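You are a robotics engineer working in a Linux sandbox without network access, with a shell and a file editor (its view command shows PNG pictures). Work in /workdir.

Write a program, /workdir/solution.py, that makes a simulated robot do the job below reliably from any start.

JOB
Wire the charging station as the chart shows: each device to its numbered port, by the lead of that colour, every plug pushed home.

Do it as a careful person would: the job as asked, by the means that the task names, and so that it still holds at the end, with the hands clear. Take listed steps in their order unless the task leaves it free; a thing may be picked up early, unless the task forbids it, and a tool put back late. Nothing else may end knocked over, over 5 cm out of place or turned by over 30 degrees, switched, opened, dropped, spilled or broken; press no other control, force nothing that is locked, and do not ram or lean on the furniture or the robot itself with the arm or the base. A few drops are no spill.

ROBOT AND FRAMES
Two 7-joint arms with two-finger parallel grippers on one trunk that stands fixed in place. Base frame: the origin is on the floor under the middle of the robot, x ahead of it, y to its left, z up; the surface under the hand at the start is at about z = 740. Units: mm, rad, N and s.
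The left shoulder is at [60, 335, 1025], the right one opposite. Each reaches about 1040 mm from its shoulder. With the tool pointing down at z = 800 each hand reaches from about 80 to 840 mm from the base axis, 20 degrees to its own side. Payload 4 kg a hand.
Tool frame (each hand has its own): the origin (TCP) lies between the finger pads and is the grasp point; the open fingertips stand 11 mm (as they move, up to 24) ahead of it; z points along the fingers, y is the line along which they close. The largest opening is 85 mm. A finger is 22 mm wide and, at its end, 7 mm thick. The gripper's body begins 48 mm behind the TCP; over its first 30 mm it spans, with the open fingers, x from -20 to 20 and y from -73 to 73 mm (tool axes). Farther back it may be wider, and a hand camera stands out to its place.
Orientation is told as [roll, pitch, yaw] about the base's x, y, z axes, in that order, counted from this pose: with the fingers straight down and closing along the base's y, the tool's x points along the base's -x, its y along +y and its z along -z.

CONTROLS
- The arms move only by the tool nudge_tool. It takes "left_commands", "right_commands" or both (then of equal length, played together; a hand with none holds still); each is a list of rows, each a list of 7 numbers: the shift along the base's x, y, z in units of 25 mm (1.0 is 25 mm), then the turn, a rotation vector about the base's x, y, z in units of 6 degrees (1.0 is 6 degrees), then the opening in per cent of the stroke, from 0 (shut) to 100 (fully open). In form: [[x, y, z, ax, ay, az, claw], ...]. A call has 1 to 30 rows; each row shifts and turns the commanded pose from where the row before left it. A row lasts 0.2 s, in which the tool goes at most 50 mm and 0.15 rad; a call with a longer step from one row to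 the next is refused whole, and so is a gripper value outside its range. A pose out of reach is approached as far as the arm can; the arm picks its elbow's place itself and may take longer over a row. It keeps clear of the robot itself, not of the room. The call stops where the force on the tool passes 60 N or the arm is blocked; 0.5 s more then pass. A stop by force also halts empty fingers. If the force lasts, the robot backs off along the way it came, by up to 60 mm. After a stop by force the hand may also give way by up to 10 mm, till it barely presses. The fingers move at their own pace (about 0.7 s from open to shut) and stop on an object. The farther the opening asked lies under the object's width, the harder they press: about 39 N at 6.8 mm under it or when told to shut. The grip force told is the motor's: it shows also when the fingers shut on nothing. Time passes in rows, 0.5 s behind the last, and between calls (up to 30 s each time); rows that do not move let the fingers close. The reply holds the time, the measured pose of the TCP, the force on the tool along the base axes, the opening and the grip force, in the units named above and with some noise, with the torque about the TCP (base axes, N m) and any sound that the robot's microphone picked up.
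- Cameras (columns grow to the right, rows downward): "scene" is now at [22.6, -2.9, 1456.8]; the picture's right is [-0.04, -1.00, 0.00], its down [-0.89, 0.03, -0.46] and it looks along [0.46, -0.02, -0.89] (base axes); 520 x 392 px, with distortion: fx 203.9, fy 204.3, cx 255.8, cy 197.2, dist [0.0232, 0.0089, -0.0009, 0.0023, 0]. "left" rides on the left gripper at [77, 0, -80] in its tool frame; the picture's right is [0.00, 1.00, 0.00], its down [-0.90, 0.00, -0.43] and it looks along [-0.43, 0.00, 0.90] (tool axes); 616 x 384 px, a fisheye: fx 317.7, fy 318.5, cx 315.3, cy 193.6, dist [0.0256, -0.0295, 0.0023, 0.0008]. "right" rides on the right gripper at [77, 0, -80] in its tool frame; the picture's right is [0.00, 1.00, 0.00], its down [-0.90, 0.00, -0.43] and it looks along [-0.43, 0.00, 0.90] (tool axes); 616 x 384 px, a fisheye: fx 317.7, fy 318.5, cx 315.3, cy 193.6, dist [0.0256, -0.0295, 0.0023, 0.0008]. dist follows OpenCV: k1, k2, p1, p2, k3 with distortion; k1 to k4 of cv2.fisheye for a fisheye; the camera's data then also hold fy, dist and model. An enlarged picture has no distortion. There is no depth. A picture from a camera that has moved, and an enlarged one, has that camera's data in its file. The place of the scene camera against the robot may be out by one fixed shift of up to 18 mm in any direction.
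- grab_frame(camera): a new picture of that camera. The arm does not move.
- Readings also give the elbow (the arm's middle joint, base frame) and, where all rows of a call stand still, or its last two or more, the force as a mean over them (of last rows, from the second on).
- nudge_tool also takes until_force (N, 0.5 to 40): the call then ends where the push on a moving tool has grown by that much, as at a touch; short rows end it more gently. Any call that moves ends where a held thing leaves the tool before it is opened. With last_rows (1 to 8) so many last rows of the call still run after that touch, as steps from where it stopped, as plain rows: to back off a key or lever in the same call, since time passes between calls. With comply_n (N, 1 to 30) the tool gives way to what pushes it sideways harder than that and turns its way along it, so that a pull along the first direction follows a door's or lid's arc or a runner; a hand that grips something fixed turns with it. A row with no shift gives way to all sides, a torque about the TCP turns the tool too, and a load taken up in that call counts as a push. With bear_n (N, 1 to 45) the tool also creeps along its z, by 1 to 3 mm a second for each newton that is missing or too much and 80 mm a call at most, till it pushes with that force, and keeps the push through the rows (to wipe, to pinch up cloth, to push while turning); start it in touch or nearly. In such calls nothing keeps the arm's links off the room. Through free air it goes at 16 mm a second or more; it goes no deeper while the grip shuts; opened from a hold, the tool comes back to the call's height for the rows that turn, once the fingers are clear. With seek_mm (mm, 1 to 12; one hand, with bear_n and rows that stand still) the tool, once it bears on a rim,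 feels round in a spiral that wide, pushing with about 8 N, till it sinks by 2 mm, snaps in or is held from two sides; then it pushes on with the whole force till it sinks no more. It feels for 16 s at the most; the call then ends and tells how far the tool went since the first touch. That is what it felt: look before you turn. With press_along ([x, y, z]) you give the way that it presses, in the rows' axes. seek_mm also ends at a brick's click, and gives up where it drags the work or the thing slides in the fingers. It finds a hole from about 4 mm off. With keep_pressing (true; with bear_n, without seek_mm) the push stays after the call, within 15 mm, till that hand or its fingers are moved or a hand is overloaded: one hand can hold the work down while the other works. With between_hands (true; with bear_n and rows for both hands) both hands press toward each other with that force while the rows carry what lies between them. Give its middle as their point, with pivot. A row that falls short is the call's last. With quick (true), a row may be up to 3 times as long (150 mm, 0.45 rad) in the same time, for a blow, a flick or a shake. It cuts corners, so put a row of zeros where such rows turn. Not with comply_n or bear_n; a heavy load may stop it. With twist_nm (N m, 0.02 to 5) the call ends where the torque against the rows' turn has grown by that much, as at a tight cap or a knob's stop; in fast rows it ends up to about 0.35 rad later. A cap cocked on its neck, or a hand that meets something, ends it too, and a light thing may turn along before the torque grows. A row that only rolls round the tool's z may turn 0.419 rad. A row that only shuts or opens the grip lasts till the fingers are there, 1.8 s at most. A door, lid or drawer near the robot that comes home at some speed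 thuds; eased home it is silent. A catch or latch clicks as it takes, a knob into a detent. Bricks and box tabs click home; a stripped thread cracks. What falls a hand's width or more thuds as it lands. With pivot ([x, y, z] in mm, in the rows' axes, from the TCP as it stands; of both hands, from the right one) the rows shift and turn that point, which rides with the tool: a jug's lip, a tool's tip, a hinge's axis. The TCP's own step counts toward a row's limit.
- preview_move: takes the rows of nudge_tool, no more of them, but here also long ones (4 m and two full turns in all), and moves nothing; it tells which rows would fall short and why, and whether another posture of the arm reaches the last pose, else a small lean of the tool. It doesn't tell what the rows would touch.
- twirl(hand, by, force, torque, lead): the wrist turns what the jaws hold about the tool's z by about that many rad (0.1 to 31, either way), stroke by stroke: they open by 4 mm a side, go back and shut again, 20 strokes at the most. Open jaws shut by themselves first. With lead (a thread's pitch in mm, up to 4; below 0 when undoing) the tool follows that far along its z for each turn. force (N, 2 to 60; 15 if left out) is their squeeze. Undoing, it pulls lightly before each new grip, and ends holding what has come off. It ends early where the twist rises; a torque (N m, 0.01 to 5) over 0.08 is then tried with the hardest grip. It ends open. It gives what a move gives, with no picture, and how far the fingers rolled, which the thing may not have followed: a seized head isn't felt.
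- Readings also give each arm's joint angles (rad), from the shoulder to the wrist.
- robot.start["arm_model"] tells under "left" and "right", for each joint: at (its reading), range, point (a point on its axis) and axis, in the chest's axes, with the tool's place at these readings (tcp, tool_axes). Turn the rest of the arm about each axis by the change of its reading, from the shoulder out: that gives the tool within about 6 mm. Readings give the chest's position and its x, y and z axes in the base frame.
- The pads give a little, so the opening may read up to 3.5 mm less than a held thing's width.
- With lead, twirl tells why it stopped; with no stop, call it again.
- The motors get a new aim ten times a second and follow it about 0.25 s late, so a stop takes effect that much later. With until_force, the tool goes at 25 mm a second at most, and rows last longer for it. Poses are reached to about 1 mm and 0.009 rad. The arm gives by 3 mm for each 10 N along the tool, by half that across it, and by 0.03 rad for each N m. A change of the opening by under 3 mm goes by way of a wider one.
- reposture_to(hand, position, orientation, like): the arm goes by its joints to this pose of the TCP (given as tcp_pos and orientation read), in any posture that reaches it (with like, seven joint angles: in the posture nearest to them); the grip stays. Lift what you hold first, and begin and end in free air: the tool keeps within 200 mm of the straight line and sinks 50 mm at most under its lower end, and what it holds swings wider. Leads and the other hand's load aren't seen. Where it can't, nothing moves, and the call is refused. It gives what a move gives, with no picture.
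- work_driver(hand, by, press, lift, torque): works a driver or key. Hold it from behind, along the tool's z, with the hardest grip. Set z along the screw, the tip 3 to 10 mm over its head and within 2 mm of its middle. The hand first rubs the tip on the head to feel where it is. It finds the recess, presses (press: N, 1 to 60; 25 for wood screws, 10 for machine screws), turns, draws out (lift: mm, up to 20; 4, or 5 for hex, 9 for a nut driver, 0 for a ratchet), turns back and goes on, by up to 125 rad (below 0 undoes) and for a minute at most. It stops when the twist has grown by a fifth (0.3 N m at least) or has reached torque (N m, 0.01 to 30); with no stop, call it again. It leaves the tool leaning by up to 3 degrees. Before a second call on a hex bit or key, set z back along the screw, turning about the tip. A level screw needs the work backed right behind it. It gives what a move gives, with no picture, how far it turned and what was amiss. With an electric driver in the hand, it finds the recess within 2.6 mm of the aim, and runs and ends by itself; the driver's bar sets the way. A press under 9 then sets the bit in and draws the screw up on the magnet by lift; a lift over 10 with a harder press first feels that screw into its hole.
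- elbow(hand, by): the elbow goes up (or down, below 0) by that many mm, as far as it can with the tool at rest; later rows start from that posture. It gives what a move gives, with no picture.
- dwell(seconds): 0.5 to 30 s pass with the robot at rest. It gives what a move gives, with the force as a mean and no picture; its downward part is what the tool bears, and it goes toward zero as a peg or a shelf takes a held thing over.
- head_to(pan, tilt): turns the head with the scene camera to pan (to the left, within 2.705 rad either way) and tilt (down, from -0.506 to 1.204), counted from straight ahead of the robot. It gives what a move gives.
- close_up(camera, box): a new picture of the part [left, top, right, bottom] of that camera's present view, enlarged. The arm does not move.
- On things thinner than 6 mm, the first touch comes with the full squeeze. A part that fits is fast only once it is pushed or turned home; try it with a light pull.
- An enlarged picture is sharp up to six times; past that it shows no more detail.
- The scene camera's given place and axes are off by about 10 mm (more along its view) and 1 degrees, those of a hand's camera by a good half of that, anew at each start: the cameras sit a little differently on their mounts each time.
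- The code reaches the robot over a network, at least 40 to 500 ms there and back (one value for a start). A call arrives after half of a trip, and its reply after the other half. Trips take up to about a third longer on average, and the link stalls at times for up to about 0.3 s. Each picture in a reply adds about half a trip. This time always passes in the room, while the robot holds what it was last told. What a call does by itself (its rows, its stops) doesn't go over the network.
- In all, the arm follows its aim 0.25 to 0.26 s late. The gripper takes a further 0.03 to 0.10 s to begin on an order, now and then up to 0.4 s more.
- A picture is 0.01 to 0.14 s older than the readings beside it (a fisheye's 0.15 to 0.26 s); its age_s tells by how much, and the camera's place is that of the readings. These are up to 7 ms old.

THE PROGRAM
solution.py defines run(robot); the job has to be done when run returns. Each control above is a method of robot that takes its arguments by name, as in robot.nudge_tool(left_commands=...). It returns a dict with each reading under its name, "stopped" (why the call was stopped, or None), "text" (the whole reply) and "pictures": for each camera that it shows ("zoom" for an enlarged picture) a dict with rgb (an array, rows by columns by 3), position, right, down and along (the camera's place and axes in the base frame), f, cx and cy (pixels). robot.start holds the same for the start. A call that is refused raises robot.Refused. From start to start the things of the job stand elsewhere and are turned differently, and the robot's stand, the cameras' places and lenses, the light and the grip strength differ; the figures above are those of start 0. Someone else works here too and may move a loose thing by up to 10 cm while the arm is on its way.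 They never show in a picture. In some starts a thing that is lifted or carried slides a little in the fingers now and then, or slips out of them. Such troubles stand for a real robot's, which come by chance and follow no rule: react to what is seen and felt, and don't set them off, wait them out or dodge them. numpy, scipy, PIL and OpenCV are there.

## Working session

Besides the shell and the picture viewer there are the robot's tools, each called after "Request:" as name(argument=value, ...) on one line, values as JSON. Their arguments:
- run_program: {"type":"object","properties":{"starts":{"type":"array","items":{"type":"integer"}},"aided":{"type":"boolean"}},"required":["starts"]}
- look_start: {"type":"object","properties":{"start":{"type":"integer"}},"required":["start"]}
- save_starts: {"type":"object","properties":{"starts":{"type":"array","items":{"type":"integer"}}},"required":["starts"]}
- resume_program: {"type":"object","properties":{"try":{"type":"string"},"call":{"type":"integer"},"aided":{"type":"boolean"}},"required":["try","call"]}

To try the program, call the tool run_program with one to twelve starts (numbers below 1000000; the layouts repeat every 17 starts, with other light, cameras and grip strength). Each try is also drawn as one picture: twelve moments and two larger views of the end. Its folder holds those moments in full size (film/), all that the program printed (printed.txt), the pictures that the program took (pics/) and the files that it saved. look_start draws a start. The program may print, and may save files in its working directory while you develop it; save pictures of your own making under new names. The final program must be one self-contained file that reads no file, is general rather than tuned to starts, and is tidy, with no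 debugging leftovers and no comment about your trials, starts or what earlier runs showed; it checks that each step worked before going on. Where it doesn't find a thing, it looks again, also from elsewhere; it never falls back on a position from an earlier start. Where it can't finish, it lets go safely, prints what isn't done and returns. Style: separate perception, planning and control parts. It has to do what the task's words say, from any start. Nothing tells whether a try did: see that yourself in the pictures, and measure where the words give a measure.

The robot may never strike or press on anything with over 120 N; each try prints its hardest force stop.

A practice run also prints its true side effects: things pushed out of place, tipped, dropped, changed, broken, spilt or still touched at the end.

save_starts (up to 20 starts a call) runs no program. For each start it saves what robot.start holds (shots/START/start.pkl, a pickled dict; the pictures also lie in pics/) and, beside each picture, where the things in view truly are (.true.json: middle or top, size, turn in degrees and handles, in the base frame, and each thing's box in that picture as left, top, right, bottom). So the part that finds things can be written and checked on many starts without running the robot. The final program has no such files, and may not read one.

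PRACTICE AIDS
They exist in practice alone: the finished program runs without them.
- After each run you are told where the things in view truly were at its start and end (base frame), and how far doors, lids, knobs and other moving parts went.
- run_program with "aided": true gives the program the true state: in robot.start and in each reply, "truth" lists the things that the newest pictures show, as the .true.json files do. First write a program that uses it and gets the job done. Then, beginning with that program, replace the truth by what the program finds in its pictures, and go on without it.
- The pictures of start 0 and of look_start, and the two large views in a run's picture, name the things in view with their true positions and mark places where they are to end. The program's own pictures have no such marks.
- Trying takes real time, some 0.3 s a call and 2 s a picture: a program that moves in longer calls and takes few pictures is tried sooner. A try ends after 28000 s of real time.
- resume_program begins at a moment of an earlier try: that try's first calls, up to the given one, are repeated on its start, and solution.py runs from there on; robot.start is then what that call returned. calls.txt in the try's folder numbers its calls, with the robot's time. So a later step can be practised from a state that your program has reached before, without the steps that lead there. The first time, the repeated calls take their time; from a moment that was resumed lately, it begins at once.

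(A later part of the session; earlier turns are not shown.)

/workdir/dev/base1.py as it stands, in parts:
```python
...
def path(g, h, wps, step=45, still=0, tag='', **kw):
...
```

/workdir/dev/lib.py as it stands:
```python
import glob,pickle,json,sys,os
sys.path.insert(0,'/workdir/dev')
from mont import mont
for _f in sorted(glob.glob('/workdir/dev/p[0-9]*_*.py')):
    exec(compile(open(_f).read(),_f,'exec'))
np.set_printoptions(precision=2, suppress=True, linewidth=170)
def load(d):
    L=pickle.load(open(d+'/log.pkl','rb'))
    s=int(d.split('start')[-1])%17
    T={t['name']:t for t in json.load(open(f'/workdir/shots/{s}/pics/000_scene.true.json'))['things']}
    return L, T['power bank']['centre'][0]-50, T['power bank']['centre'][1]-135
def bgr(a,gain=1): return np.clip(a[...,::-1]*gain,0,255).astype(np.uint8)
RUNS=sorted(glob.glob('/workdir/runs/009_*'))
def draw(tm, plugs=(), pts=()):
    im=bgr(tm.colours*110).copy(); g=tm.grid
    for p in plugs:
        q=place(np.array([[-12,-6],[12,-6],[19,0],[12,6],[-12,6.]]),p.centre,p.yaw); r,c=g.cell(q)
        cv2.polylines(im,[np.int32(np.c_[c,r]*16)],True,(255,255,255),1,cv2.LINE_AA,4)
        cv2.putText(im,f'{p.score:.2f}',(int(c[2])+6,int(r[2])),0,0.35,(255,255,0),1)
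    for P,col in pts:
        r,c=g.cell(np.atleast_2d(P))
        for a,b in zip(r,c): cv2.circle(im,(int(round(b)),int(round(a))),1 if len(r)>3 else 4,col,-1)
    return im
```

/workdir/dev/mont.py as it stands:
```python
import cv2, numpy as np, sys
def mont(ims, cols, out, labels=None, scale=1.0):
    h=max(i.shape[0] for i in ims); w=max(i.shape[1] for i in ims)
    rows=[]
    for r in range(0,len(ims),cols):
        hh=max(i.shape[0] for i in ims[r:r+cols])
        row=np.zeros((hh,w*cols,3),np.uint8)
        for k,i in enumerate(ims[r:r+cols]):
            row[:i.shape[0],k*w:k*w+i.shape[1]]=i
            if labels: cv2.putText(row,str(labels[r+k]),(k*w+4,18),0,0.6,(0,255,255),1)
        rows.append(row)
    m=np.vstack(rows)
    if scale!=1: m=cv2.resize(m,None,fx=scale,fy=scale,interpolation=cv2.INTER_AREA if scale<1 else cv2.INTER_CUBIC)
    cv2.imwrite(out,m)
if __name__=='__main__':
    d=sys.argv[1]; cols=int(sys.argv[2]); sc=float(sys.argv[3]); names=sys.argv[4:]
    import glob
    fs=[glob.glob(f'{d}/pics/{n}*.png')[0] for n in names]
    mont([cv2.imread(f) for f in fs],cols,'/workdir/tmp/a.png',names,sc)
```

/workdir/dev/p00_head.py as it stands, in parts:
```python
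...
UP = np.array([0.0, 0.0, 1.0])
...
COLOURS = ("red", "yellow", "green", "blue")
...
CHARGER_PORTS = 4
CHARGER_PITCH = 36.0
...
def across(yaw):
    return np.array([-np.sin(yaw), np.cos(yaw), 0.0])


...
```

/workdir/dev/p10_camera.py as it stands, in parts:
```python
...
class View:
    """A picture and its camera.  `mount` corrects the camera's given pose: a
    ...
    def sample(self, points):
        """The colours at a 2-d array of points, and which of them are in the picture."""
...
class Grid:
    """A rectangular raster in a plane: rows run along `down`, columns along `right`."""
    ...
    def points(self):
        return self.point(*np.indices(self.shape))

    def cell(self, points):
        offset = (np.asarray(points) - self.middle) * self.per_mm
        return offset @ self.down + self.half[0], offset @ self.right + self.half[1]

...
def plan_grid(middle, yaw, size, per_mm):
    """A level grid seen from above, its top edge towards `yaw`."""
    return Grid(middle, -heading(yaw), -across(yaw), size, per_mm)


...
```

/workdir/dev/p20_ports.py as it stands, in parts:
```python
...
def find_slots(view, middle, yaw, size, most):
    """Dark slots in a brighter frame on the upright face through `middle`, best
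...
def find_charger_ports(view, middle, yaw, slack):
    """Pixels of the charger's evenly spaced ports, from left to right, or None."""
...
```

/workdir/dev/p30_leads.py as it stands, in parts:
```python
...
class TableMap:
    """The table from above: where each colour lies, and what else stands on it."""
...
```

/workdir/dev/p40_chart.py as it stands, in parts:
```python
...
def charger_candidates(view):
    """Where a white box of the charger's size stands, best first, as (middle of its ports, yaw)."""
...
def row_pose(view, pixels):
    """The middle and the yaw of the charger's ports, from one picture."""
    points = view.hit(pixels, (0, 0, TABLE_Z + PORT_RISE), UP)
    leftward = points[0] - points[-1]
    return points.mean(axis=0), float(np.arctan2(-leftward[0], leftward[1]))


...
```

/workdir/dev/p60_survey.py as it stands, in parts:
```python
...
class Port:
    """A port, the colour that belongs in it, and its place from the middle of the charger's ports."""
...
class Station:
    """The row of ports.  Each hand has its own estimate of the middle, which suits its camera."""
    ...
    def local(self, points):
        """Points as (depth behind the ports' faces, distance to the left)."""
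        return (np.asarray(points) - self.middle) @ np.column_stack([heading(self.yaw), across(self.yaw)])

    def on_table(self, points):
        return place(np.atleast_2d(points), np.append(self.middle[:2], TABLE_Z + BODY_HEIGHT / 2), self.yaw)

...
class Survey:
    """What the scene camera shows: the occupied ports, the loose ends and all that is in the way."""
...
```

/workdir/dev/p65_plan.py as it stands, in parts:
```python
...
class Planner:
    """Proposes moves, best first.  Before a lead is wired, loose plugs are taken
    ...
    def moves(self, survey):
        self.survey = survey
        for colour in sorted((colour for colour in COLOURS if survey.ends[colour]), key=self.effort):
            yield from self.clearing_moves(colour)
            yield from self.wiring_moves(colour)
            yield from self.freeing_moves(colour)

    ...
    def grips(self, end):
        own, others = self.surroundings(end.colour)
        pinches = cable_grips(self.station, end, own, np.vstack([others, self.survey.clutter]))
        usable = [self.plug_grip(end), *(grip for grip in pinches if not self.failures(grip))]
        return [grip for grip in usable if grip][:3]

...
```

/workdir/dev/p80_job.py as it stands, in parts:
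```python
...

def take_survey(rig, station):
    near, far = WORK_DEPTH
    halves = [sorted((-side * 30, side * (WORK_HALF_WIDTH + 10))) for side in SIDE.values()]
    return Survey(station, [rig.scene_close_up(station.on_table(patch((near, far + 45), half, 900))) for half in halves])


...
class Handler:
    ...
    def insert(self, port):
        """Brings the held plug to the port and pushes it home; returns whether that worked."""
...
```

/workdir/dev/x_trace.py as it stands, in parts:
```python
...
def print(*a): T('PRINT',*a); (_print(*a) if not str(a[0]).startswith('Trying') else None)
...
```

View /workdir/tmp/a.png

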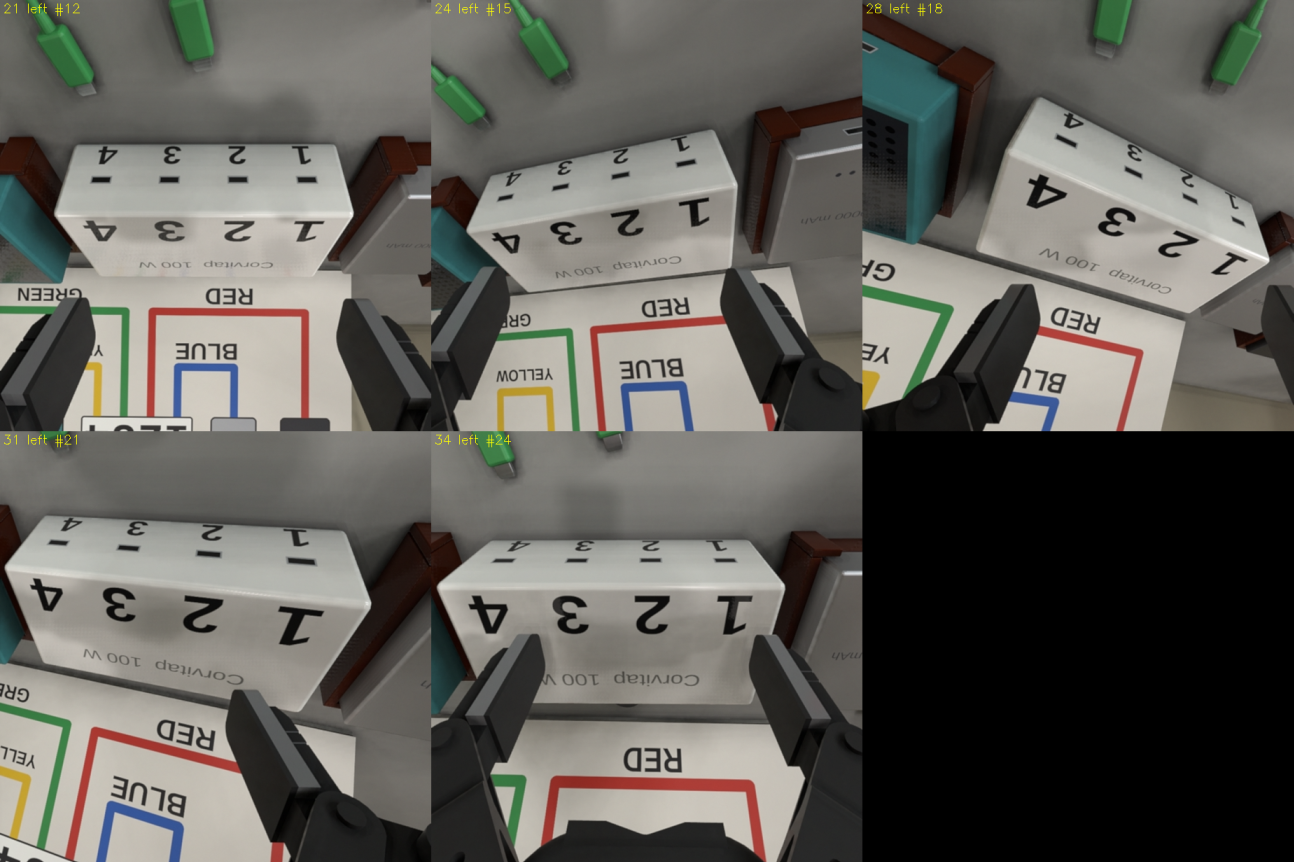

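```bash
cd /workdir; cat > tmp/t1.py <<'E'
import sys; sys.path.insert(0,'/workdir/dev')
from lib import *
L,xf,y0=load('runs/013_start2'); print(xf,y0)
P=[e for e in L if e['kind']=='pic' and e['t']<36]
print([(e['t'],e['cam']) for e in P])
area=View(P[0]['pic']); c=charger_candidates(area); print(c)
v=View(P[1]['pic']); px=find_charger_ports(v,*c[0],45); middle,yaw=row_pose(v,px); print(middle,yaw)
ims=[bgr(v.rgb).copy()]
for p in px: cv2.circle(ims[0],tuple(np.int32(p)),5,(0,0,255),1)
for e in P[2:]:
    if e['cam']=='scene': continue
    v=View(e['pic']); slack=45
    size = (2 * slack + 12, CHARGER_PITCH * CHARGER_PORTS + 2 * slack)
    s=find_slots(v,middle,yaw,size,12)
    print([(np.round(p-middle,1).tolist(),round(c,2)) for p,c in s])
    g=Grid(middle,-UP,-across(yaw),size,2.5); ims.append(bgr(v.sample(g.points())[0]))
mont(ims,2,'tmp/a.png')
E
python3 tmp/t1.py
```

```text
640.0 40.0
[(15.1, 'scene'), (15.1, 'scene'), (20.9, 'left'), (23.8, 'left'), (27.5, 'left'), (30.9, 'left'), (33.6, 'left')]
[(array([680.36,  46.16, 768.  ]), np.float64(-1.1102230246251565e-16)), (array([ 771.11, -479.78,  768.  ]), np.float64(-0.15000000000000008)), (array([948.68, 168.29, 768.  ]), np.float64(-0.45)), (array([811.37, 106.02, 768.  ]), np.float64(-1.1102230246251565e-16)), (array([ 814.97, -400.81,  768.  ]), np.float64(-1.1102230246251565e-16)), (array([773.38, 387.29, 768.  ]), np.float64(0.14999999999999986)), (array([543.92, -98.04, 768.  ]), np.float64(0.14999999999999986)), (array([863.32, 123.51, 768.  ]), np.float64(-0.30000000000000004)), (array([862.7,  10.8, 768. ]), np.float64(-0.45)), (array([344.8 , 333.48, 768.  ]), np.float64(0.4499999999999998)), (array([695.9 , 405.54, 768.  ]), np.float64(-0.30000000000000004))]
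[669.41  49.97 768.  ] 0.0015361810973535215
[([-0.0, 15.6, -38.7], 0.88), ([0.0, -28.9, -38.7], 0.84), ([0.1, -73.6, -23.4], 0.57), ([0.0, -27.3, 16.0], 0.45), ([-0.0, 12.6, 21.5], 0.45), ([0.1, -64.8, 20.6], 0.39), ([-0.0, 13.3, 14.7], 0.37), ([0.0, -29.3, -23.5], 0.36), ([-0.1, 61.5, -39.2], 0.33), ([0.0, -24.9, 21.4], 0.32), ([0.0, -28.6, 9.7], 0.29), ([-0.0, 15.2, -23.6], 0.26)]
[([-0.0, 6.2, -47.9], 0.75), ([0.1, -36.5, 4.8], 0.66), ([-0.0, 10.9, 22.0], 0.62), ([0.1, -40.1, -48.3], 0.59), ([0.0, -25.8, 21.8], 0.58), ([0.0, -31.2, 14.1], 0.49), ([-0.1, 49.5, 21.8], 0.38), ([0.1, -86.7, -32.6], 0.38), ([0.1, -66.3, 20.7], 0.25), ([0.1, -79.7, 9.0], 0.23), ([0.1, -40.7, -32.5], 0.23), ([-0.1, 50.9, 5.1], 0.19)]
[([0.0, -22.6, 19.5], 0.88), ([0.0, -19.3, 10.2], 0.84), ([-0.0, 15.8, 19.3], 0.76), ([-0.0, 24.1, 8.0], 0.56), ([0.0, -12.9, -1.3], 0.45), ([-0.1, 55.7, 18.4], 0.29), ([0.1, -62.8, 18.1], 0.24), ([-0.1, 73.5, -2.6], 0.14), ([-0.1, 44.7, 45.0], 0.13), ([0.0, -3.6, 43.4], 0.12)]
[([-0.0, 12.6, 20.7], 1.04), ([0.0, -25.3, 20.3], 1.02), ([0.0, -28.7, 11.1], 0.71), ([-0.1, 51.5, 20.5], 0.46), ([0.0, -32.5, -0.4], 0.45), ([0.1, -65.8, 19.3], 0.23), ([-0.0, 12.8, 9.1], 0.22), ([-0.0, 11.7, 44.7], 0.14)]
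[([0.0, -26.3, 20.9], 1.11), ([-0.0, 11.3, 21.2], 1.09), ([-0.1, 53.8, -6.1], 0.57), ([-0.1, 50.3, 20.9], 0.47), ([0.0, -30.7, 9.1], 0.33), ([0.1, -34.0, -6.1], 0.31), ([0.1, -67.0, 19.5], 0.17)]
```

View /workdir/tmp/a.png

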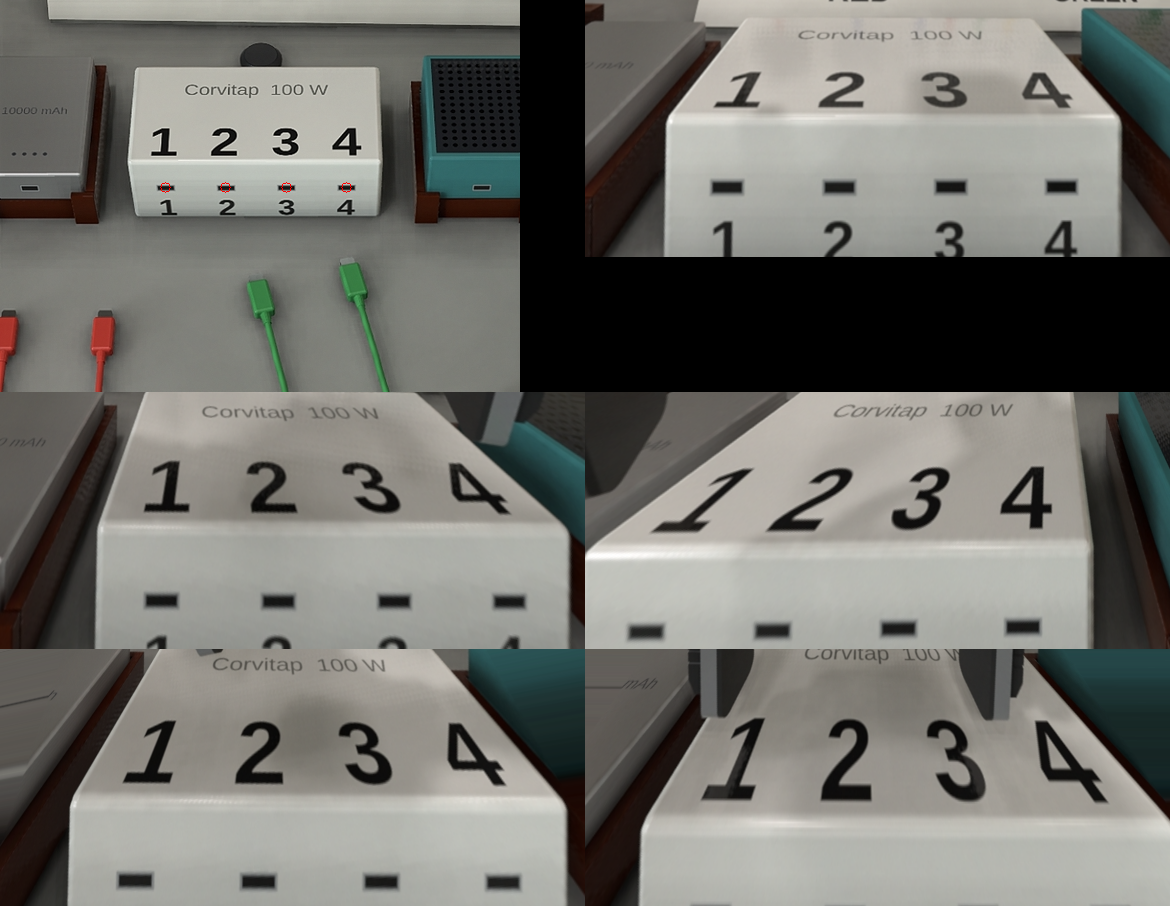

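```bash
cd /workdir; awk '$1>=309 && $1<=322' runs/013_start0/log.txt | cut -c1-200; grep -v '^ *[0-9.]*    ' runs/013_start14/log.txt | grep -v -e measure_hold -e line_up -e check_grip| cut -c1-200 | sed 's/array(//; s/, dtype=int32)//; s/take_survey//'
```

```text
 309.8    #173 r [418.5, -222.1, 860.5] [-0.002, 0.002, -0.593] F [-1.1, 0.3, -1.0] w 18.2  
 309.8 check_grip [0.31 1.   0.  ] 0.00 open 18.0
 312.1    #175 r [378.2, -195.1, 804.6] [-0.002, 0.002, -0.593] F [1.4, 0.2, -0.6] w 18.2  
 313.9    #176 r [378.5, -194.7, 775.2] [-0.002, 0.003, -0.593] F [-0.2, -0.2, 0.8] w 18.2 3 
 316.2    #177 r [378.6, -194.4, 766.4] [-0.002, 0.002, -0.593] F [-0.5, -0.6, 1.3] w 18.2 3 stopped in row 8 (right hand): FORCE
 317.1    #178 r [378.8, -195.7, 767.6] [-0.002, 0.002, -0.593] F [-0.1, -0.1, 0.5] w 18.2  
 318.7    #179 r [378.8, -195.6, 767.5] [-0.002, 0.002, -0.593] F [0.2, 0.7, -0.2] w 12.4  
  48.9 fit_charger 5 ([ 589.74, -110.15,  767.93]), np.float64(-0.0039015052507657246), array([ 0.01, -0.  , -0.  ,  1.64,  0.54, -7.46]), 0.7870886369628831)
  80.1 fit_charger 5 ([ 590.25, -109.32,  767.99]), np.float64(-0.001875805581231735), array([-0.01, -0.  , -0.01, -0.2 , -7.02, -8.89]), 0.22348171254557844)
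  92.8 find_station {'left': [ 589.74, -110.15,  767.93]), 'right': array([ 590.25, -109.32,  767.99])} -0.0006 r[ 0.01 18.    0.  ] r[  0.05 235.07   0.  ] b[ 0.03 54.    0.  ] b[ -0.48 134.72 
  92.8  #61 ........ r[-74  99]18 r[-56  46]18 y[-97 138]-10 y[-87 193]-10 g[-85 -68]27 g[ -60 -118]30 b[ -63 -212]-29 b[ -35 -163]-29
  92.8 choose left yellow [-91 193] reach 3.5 open 24.0 -> ([-114,  262], 0.3) for red turn 0.0
 131.5  #77 ........ r[-74  99]18 r[-56  46]18 y[-110  263]16 y[-98 138]-10 g[-85 -68]27 g[ -60 -118]30 b[ -63 -212]-29 b[ -35 -163]-29
 131.5 choose left yellow [-101  138] reach 3.5 open 24.0 -> ([-202,  175], -0.16) for red turn 0.0
 171.1  #93 ........ r[-74  99]18 r[-56  46]18 y[-196  174]-11 y[-147  254]-3 g[-85 -68]28 g[ -60 -118]30 b[ -63 -212]-29 b[ -35 -163]-29
 171.1 choose right red [-59  45] reach 3.5 open 24.0 -> the charger's port 2 for None turn 0.0
 203.3 depth 2.54
 216.7  #115 ...R.... r[-72 102]16 y[-196  174]-11 y[-147  254]-3 g[-85 -68]27 g[ -60 -118]30 b[ -63 -212]-29 b[ -35 -163]-29
 216.7 choose left red [-75 101] reach 3.5 open 24.0 -> device 1 from the left for None turn 0.0
 252.8 depth 2.61
 267.9  #137 R..R.... y[-196  174]-11 y[-147  254]-3 g[-85 -68]27 g[ -60 -118]30 b[ -63 -212]-29 b[ -35 -163]-29
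 267.9 choose right blue [ -66 -210] reach 3.5 open 24.0 -> the charger's port 1 for None turn 0.0
 308.8 depth 2.16
 316.9 depth 1.77
 324.6 depth -0.15
 347.7  #171 R..R.... y[-196  174]-11 y[-147  254]-3 g[-91 -70]-18 g[-98 -37]9 b[ -76 -115]-39 b[-116   33]58
 347.7 choose left blue [-118   30] reach 3.5 open 24.0 -> device 2 from the left for None turn 0.0
 383.5 depth 3.5
 397.4  #193 RB.R.... y[-196  174]-11 y[-147  254]-3 g[-90 -62]-43 g[-80 -28]-12 b[-74 -99]-50
 397.4 choose right blue [-77 -96] reach 3.5 open 24.0 -> the charger's port 1 for None turn 0.0
 436.5  #210 R..R.... y[-196  174]-11 y[-147  254]-3 g[-31 -85]3 g[-44 -50]39 b[-150 -115]59 b[-205 -425]?
 436.5 choose right blue [-169 -144] reach 35.0 open 14.0 -> ([-177, -222], 0.45) for green turn 0.0
 474.4  #227 R..R.... y[-196  174]-11 y[-147  254]-3 g[ -75 -124]30 g[ -95 -115]51 b[-177 -224]28 b[-227 -427]?
 474.4 choose right yellow [-150  254] reach 3.5 open 24.0 -> the charger's port 4 for None turn 0.0
 516.9 depth 2.03
 524.8 depth 0.46
 532.1 depth 0.95
 554.3  #261 R..R.... y[-265  -54]-72 y[-126  -18]-36 g[ -76 -124]29 g[ -95 -115]51 b[-177 -224]28 b[-226 -427]?
 554.3 choose right yellow [-129  -16] reach 3.5 open 24.0 -> the charger's port 4 for None turn 0.0
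 587.8 depth 2.33
 595.3 depth 0.91
 602.3 depth -0.24
 624.4  #295 R..R.... y[-262  -76]-63 y[-142  -25]-32 g[ -76 -124]30 g[ -95 -115]51 b[-177 -224]28 b[-226 -427]?
 624.4 choose right yellow [-145  -23] reach 3.5 open 24.0 -> the charger's port 4 for None turn 0.0
 656.5 depth 2.2
 664.7 depth 1.64
 672.0 depth 0.59
 692.6  #329 R..R.... y[-110  -56]-33 y[-257 -100]-73 g[ -76 -124]30 g[ -95 -115]51 b[-177 -224]28 b[-226 -427]?
 692.6 choose right yellow [-113  -54] reach 3.5 open 24.0 -> the charger's port 4 for None turn 0.0
 723.3 depth 1.56
 730.7 depth 1.14
 738.6 depth 0.32
 760.8  #363 R..R.... y[-251 -101]-59 y[-126  -16]-28 g[ -76 -124]29 g[ -95 -115]51 b[-177 -224]28 b[-226 -427]?
 760.8 choose right yellow [-129  -14] reach 3.5 open 24.0 -> ([-145,   -7], -0.5) for green turn 0.0
 794.8  #379 R..R.... y[-251  -98]-54 y[-143   -7]-28 g[ -75 -124]29 g[ -95 -115]51 b[-177 -224]28 b[-226 -427]?
 794.8 choose right yellow [-146   -6] reach 3.5 open 24.0 -> the charger's port 4 for None turn 0.0
 827.9 depth 2.56
 841.9  #401 R..R.Y.. y[-244 -119]-72 g[ -76 -124]30 g[ -95 -115]51 b[-177 -224]28 b[-226 -427]?
 841.9 choose right yellow [-245 -116] reach 3.5 open 24.0 -> device 3 from the left for None turn 0.0
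 878.9 depth 3.11
 892.0  #423 R..R.YY. g[ -75 -124]29 g[ -95 -115]51 b[-177 -224]28 b[-226 -427]?
 892.0 choose right blue [-251 -260] reach 83.0 open 14.0 -> ([-249, -167], 0.5) for None turn 0.0
 929.8  #440 R..R.YY. g[ -48 -116]4 g[-64 -96]34 b[-214 -144]31 b[-215 -428]?
 929.8 choose right blue [-259 -176] reach 55.0 open 14.0 -> ([-250, -222], 0.5) for None turn 0.0
 966.1  #457 R..R.YY. g[ -48 -118]17 g[-65 -96]44 b[-239 -211]33 b[-228 -428]?
 966.1 choose right blue [-268 -231] reach 35.0 open 14.0 -> ([-249, -167], 0.5) for None turn 0.0
1002.8  #474 R..R.YY. g[ -48 -118]18 g[-65 -96]44 b[-254 -160]44 b[-222 -427]?
1002.8 choose right blue [-256 -162] reach 3.5 open 24.0 -> the charger's port 1 for None turn 0.0
1043.0 depth 1.09
1051.0 depth 1.47
1059.1 depth 0.18
1088.7  #508 R..R.YY. g[ -48 -118]18 g[-65 -96]45 b[-170 -328]-6 b[-129 -244]-11
1088.7 choose right blue [-133 -243] reach 3.5 open 24.0 -> the charger's port 1 for None turn 0.0
1129.4 depth 2.35
1137.5 depth 0.42
1145.0 depth 0.83
1169.8  #542 R..R.YY. g[ -48 -118]18 g[-65 -96]44 b[-182 -321]-38 b[-119  -85]13
1169.8 choose right blue [-123  -86] reach 3.5 open 24.0 -> ([-226, -135], 0.27) for green turn 0.0
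1207.1  #558 R..R.YY. g[ -48 -118]18 g[-65 -96]44 b[-224 -134]14 b[-180 -316]-12
1207.1 choose right blue [-183 -315] reach 3.5 open 24.0 -> the charger's port 1 for None turn 0.0
1212.2 PRINT Trying again: there is no room for the fingers at the blue lead.
1215.0  #564 R..R.YY. g[ -48 -118]18 g[-65 -96]43 b[-224 -134]14 b[-180 -317]-16
1215.0 choose right blue [-183 -316] reach 3.5 open 24.0 -> the charger's port 1 for None turn 0.0
1220.3 PRINT Trying again: there is no room for the fingers at the blue lead.
1223.3  #570 R..R.YY. g[ -48 -118]18 g[-65 -96]44 b[-224 -134]14 b[-180 -317]-14
1223.3 choose right blue [-227 -135] reach 3.5 open 24.0 -> the charger's port 1 for None turn 0.0
1262.0 depth 2.59
1275.7  #592 R.BR.YY. g[ -48 -118]18 g[-65 -96]44 b[-203 -321]-109
1275.7 choose right blue [-188 -280] reach 43.0 open 14.0 -> ([-226,  -23], 0.5) for None turn 0.0
1281.4 PRINT Trying again: the blue cable is not where it was seen.
1285.4  #598 R.BR.YY. g[ -48 -118]18 g[-65 -96]44 b[-203 -321]-110
1285.4 choose right blue [-179 -253] reach 71.0 open 14.0 -> ([-226,  -23], 0.5) for None turn 0.0
1290.9 PRINT Trying again: the blue cable is not where it was seen.
1294.6  #604 R.BR.YY. g[ -48 -118]18 g[-65 -96]44 b[-203 -321]-110
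1294.6 choose right blue [-149 -108] reach 223.0 open 14.0 -> ([-226,  -23], 0.5) for None turn 0.0
1319.6 PRINT Trying again: the right arm did not arrive: stopped in row 17 (right hand): the force on the tool changed by as much as was asked; the commanded pose now lies on the row's line, as far al
1338.2  #623 R.BR.YY. g[ -47 -117]17 g[-64 -95]44 b[-165 -252]-94
1338.2 choose right blue [-172  -94] reach 159.0 open 14.0 -> ([-226,  -23], 0.11) for None turn 0.0
1362.8 PRINT Trying again: the right arm did not arrive: stopped in row 18 (right hand): the force on the tool changed by as much as was asked; the commanded pose now lies on the row's line, as far al
1375.8  #641 R..R.YY. g[ -49 -116]10 g[-61 -93]35 b[-142  -60]-10 b[-73  44]-5
1375.8 choose right blue [-222  -48] reach 83.0 open 14.0 -> ([-145,   -7], -0.03) for green turn 0.0
1414.8  #658 R..R.YY. g[ -49 -116]9 g[-61 -93]35 b[-145   -7]-3 b[-72  55]-15
1414.8 choose left blue [-75  55] reach 3.5 open 18.0 -> device 2 from the left for None turn 0.0
1446.6 depth -0.17
1454.8 depth 2.76
1468.7  #685 RB.R.YY. g[ -49 -116]10 g[-61 -93]35 b[-123   -3]-41
1468.7 choose right blue [-126   -1] reach 3.5 open 24.0 -> the charger's port 1 for None turn 0.0
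1499.3 depth 0.96
1507.4 depth 2.34
1515.5 depth 2.96
1532.4  #718 RBBR.YY. g[ -49 -116]10 g[-61 -93]35
1532.4 choose None
1532.4 PRINT Not done: the green plug is not home in the charger's port 3; the green plug is not home in device 4 from the left.
```

View /workdir/runs/013_start14/film

```text
2.5M	/workdir/runs/013_start14/film
232K	/workdir/runs/013_start14/film/00_0s.png
204K	/workdir/runs/013_start14/film/01_49s.png
204K	/workdir/runs/013_start14/film/02_102s.png
208K	/workdir/runs/013_start14/film/03_160s.png
204K	/workdir/runs/013_start14/film/04_232s.png
200K	/workdir/runs/013_start14/film/05_335s.png
204K	/workdir/runs/013_start14/film/06_543s.png
204K	/workdir/runs/013_start14/film/07_749s.png
204K	/workdir/runs/013_start14/film/08_926s.png
200K	/workdir/runs/013_start14/film/09_1092s.png
200K	/workdir/runs/013_start14/film/10_1356s.png
216K	/workdir/runs/013_start14/film/11_1534s.png
```

```bash
cd /workdir; cat > dev/v_sv.py <<'E'
# v_sv.py rundir t0 t1 [scale] [cols]: the surveys of a run, redone with the present code
import sys; sys.path.insert(0,'/workdir/dev')
from lib import *
def surveys(d,t0=0,t1=1e9):
    L=pickle.load(open(d+'/log.pkl','rb'))
    for k,e in enumerate(L):
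        if e['kind']=='survey' and t0<=e['t']<=t1:
            s=e['station']; st=Station(s['middles'],s['yaw'],[Port(**p) for p in s['ports']])
            pics=[q for q in L[:k] if q['kind']=='pic' and q['cam']=='scene'][-2:]
            ch=next((q for q in L[k+1:] if q['kind'] in('choice','survey')),None)
            yield e,st,[View(q['pic'],e['mount']) for q in pics],(ch if ch and ch['kind']=='choice' else None)
def picture(sv,views,ch=None):
    st=sv.station
    g=plan_grid(st.on_table((-160,0))[0]+2*UP,st.yaw,(400,900),1.0); tm=TableMap(g,views)
    ends=[e for c in COLOURS for e in sv.ends[c]]
    im=draw(tm,[e.plug for e in ends if e.plug],[(e.point,(255,0,255)) for e in ends if not e.plug])
    if ch:
        a,b=[tuple(int(x) for x in g.cell(ch[k])[::-1]) for k in('point','goal')]
        cv2.arrowedLine(im,a,b,(0,0,0),1,cv2.LINE_AA,0,0.05)
    return im
if __name__=='__main__':
    d,t0,t1=sys.argv[1],float(sys.argv[2]),float(sys.argv[3]); sc=float(sys.argv[4]) if len(sys.argv)>4 else 0.7; cols=int(sys.argv[5]) if len(sys.argv)>5 else 2
    ims=[];lab=[]
    for e,st,views,ch in surveys(d,t0,t1):
        ims.append(picture(Survey(st,views),views,ch)); lab.append(f"{e['t']:.0f} #{e['n']}")
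    mont(ims,cols,'/workdir/tmp/a.png',lab,sc)
E
python3 dev/v_sv.py runs/013_start14 260 900 0.75 2; awk '$1>=397 && $1<=437' runs/013_start14/log.txt | cut -c1-200
```

```text
 397.4    #191 l [318.8, 541.2, 989.5] [-0.007, -0.012, 0.598] F [0.7, 0.0, -1.0] w 21.8  
 397.4 take_survey #193 RB.R.... y[-196  174]-11 y[-147  254]-3 g[-90 -62]-43 g[-80 -28]-12 b[-74 -99]-50
 397.4 choose right blue [-77 -96] reach 3.5 open 24.0 -> the charger's port 1 for None turn 0.0
 404.7    #195 r [543.4, -241.8, 860.4] [-0.008, 0.003, -0.89] F [0.7, 0.0, 0.1] w 23.8  
 404.7 check_grip [-2.21  2.44  0.  ] -0.03 open 24.0
 407.3    #197 r [510.6, -202.9, 803.4] [-0.005, -0.002, -0.92] F [-1.1, 0.1, 0.8] w 23.8  
 409.3    #198 r [509.7, -203.6, 774.5] [-0.004, -0.002, -0.92] F [0.6, -0.5, 0.2] w 23.8 3 
 412.1    #199 r [510.0, -204.1, 764.0] [-0.004, -0.002, -0.92] F [0.2, 0.1, 1.3] w 23.8 3 stopped in row 9 (right hand): FORCE
 413.1    #200 r [510.7, -204.0, 765.3] [-0.004, -0.002, -0.92] F [0.8, 0.5, 0.6] w 23.8  
 414.9    #201 r [510.6, -204.0, 765.2] [0.002, 0.005, -0.92] F [0.4, -0.2, 0.8] w 8.1  
 424.6    #203 r [417.1, -155.4, 772.8] [-0.002, 0.0, -0.499] F [-0.3, 0.7, -0.3] w 8.1 5.0 
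 427.1    #204 r [416.5, -155.1, 764.1] [0.0, 0.0, -0.499] F [-0.1, 0.3, -0.2] w 8.1 3 stopped in row 8 (right hand): FORCE
 428.8    #205 r [416.5, -155.2, 764.1] [0.0, 0.0, -0.499] F [-0.1, 0.0, -0.2] w 16.0  
 432.0    #206 r [417.7, -155.9, 820.9] [0.0, 0.0, -0.501] F [0.3, -0.5, -0.6] w 16.0 3 
 433.1    #207 r [417.6, -154.7, 862.5] [0.002, 0.0, -0.499] F [-0.6, 0.2, -0.3] w 16.0  
 436.5    #208 r [321.5, -538.8, 990.5] [0.0, 0.005, -0.602] F [0.1, 0.1, 0.2] w 16.0   heard: pop, thud
 436.5 take_survey #210 R..R.... y[-196  174]-11 y[-147  254]-3 g[-31 -85]3 g[-44 -50]39 b[-150 -115]59 b[-205 -425]?
 436.5 choose right blue [-169 -144] reach 35.0 open 14.0 -> (array([-177, -222], dtype=int32), 0.45) for green turn 0.0
```

```bash
cd /workdir; python3 dev/v_sv.py runs/013_start14 260 560 0.8 2
```

```text
(no output)
```

View /workdir/tmp/a.png

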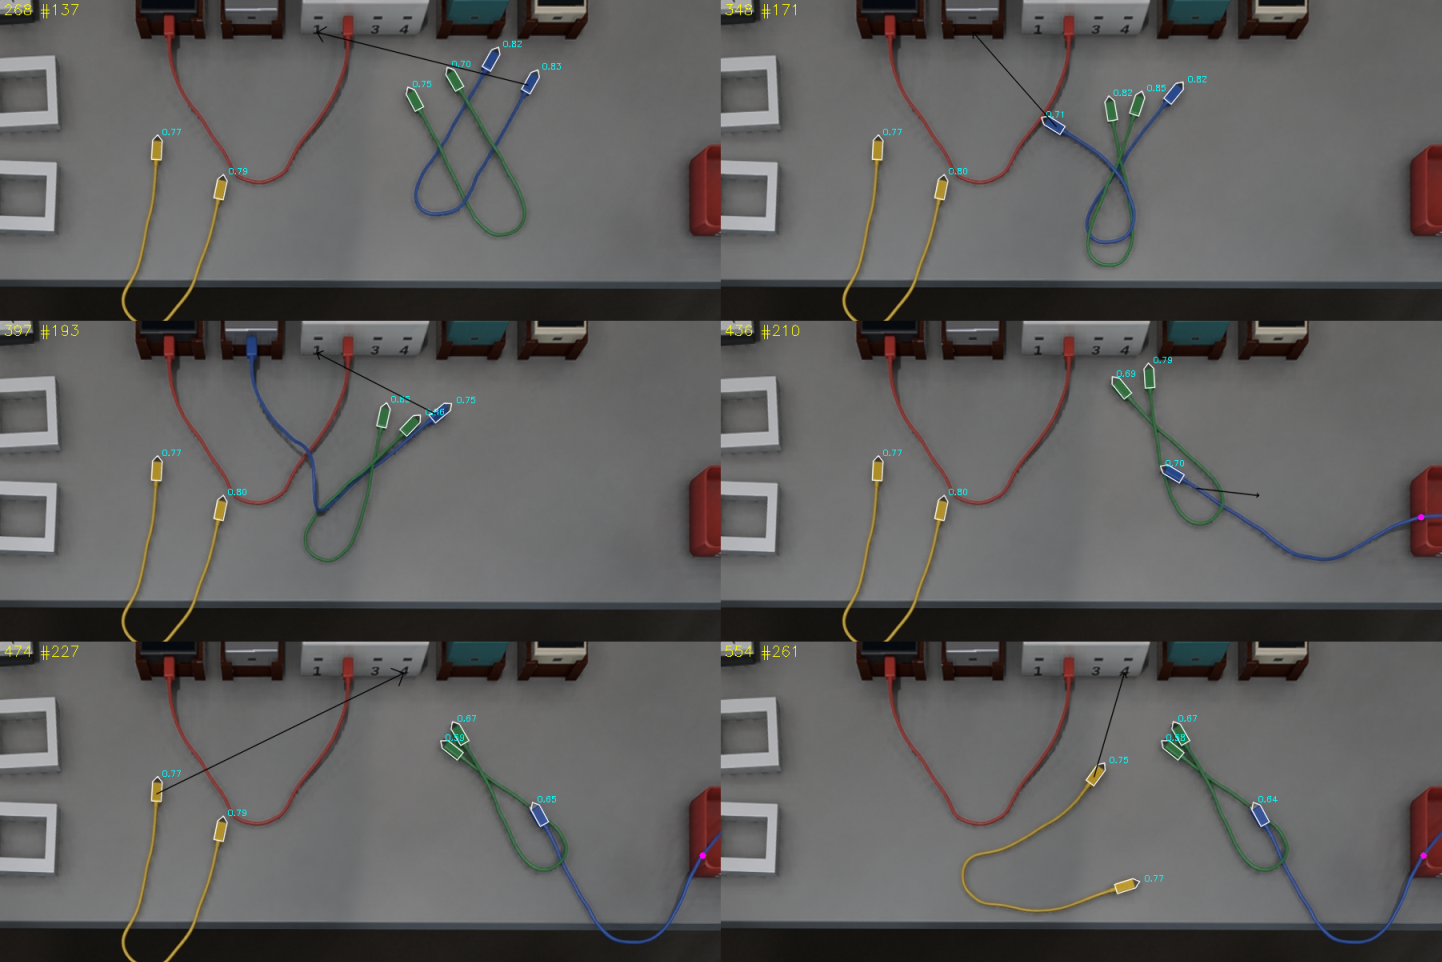

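```bash
cd /workdir; cat > tmp/t2.py <<'E'
import sys; sys.path.insert(0,'/workdir/dev')
from v_sv import *
for e,st,views,ch in surveys('runs/013_start14',1500):
    sv=Survey(st,views); pl=Planner(st); pl.survey=sv
    for end in sv.ends['green']:
        print(len(end.line),[(np.int32(st.local(g.point)),g.reach) for g in pl.grips(end)])
    for m in pl.moves(sv): print(st.local(m.grip.point),m.port,[np.int32(st.local(s[0])) for s in m.spots])
E
python3 tmp/t2.py; python3 dev/v_sv.py runs/013_start14 1200 1600 0.55 3
```

```text
7 []
7 []
```

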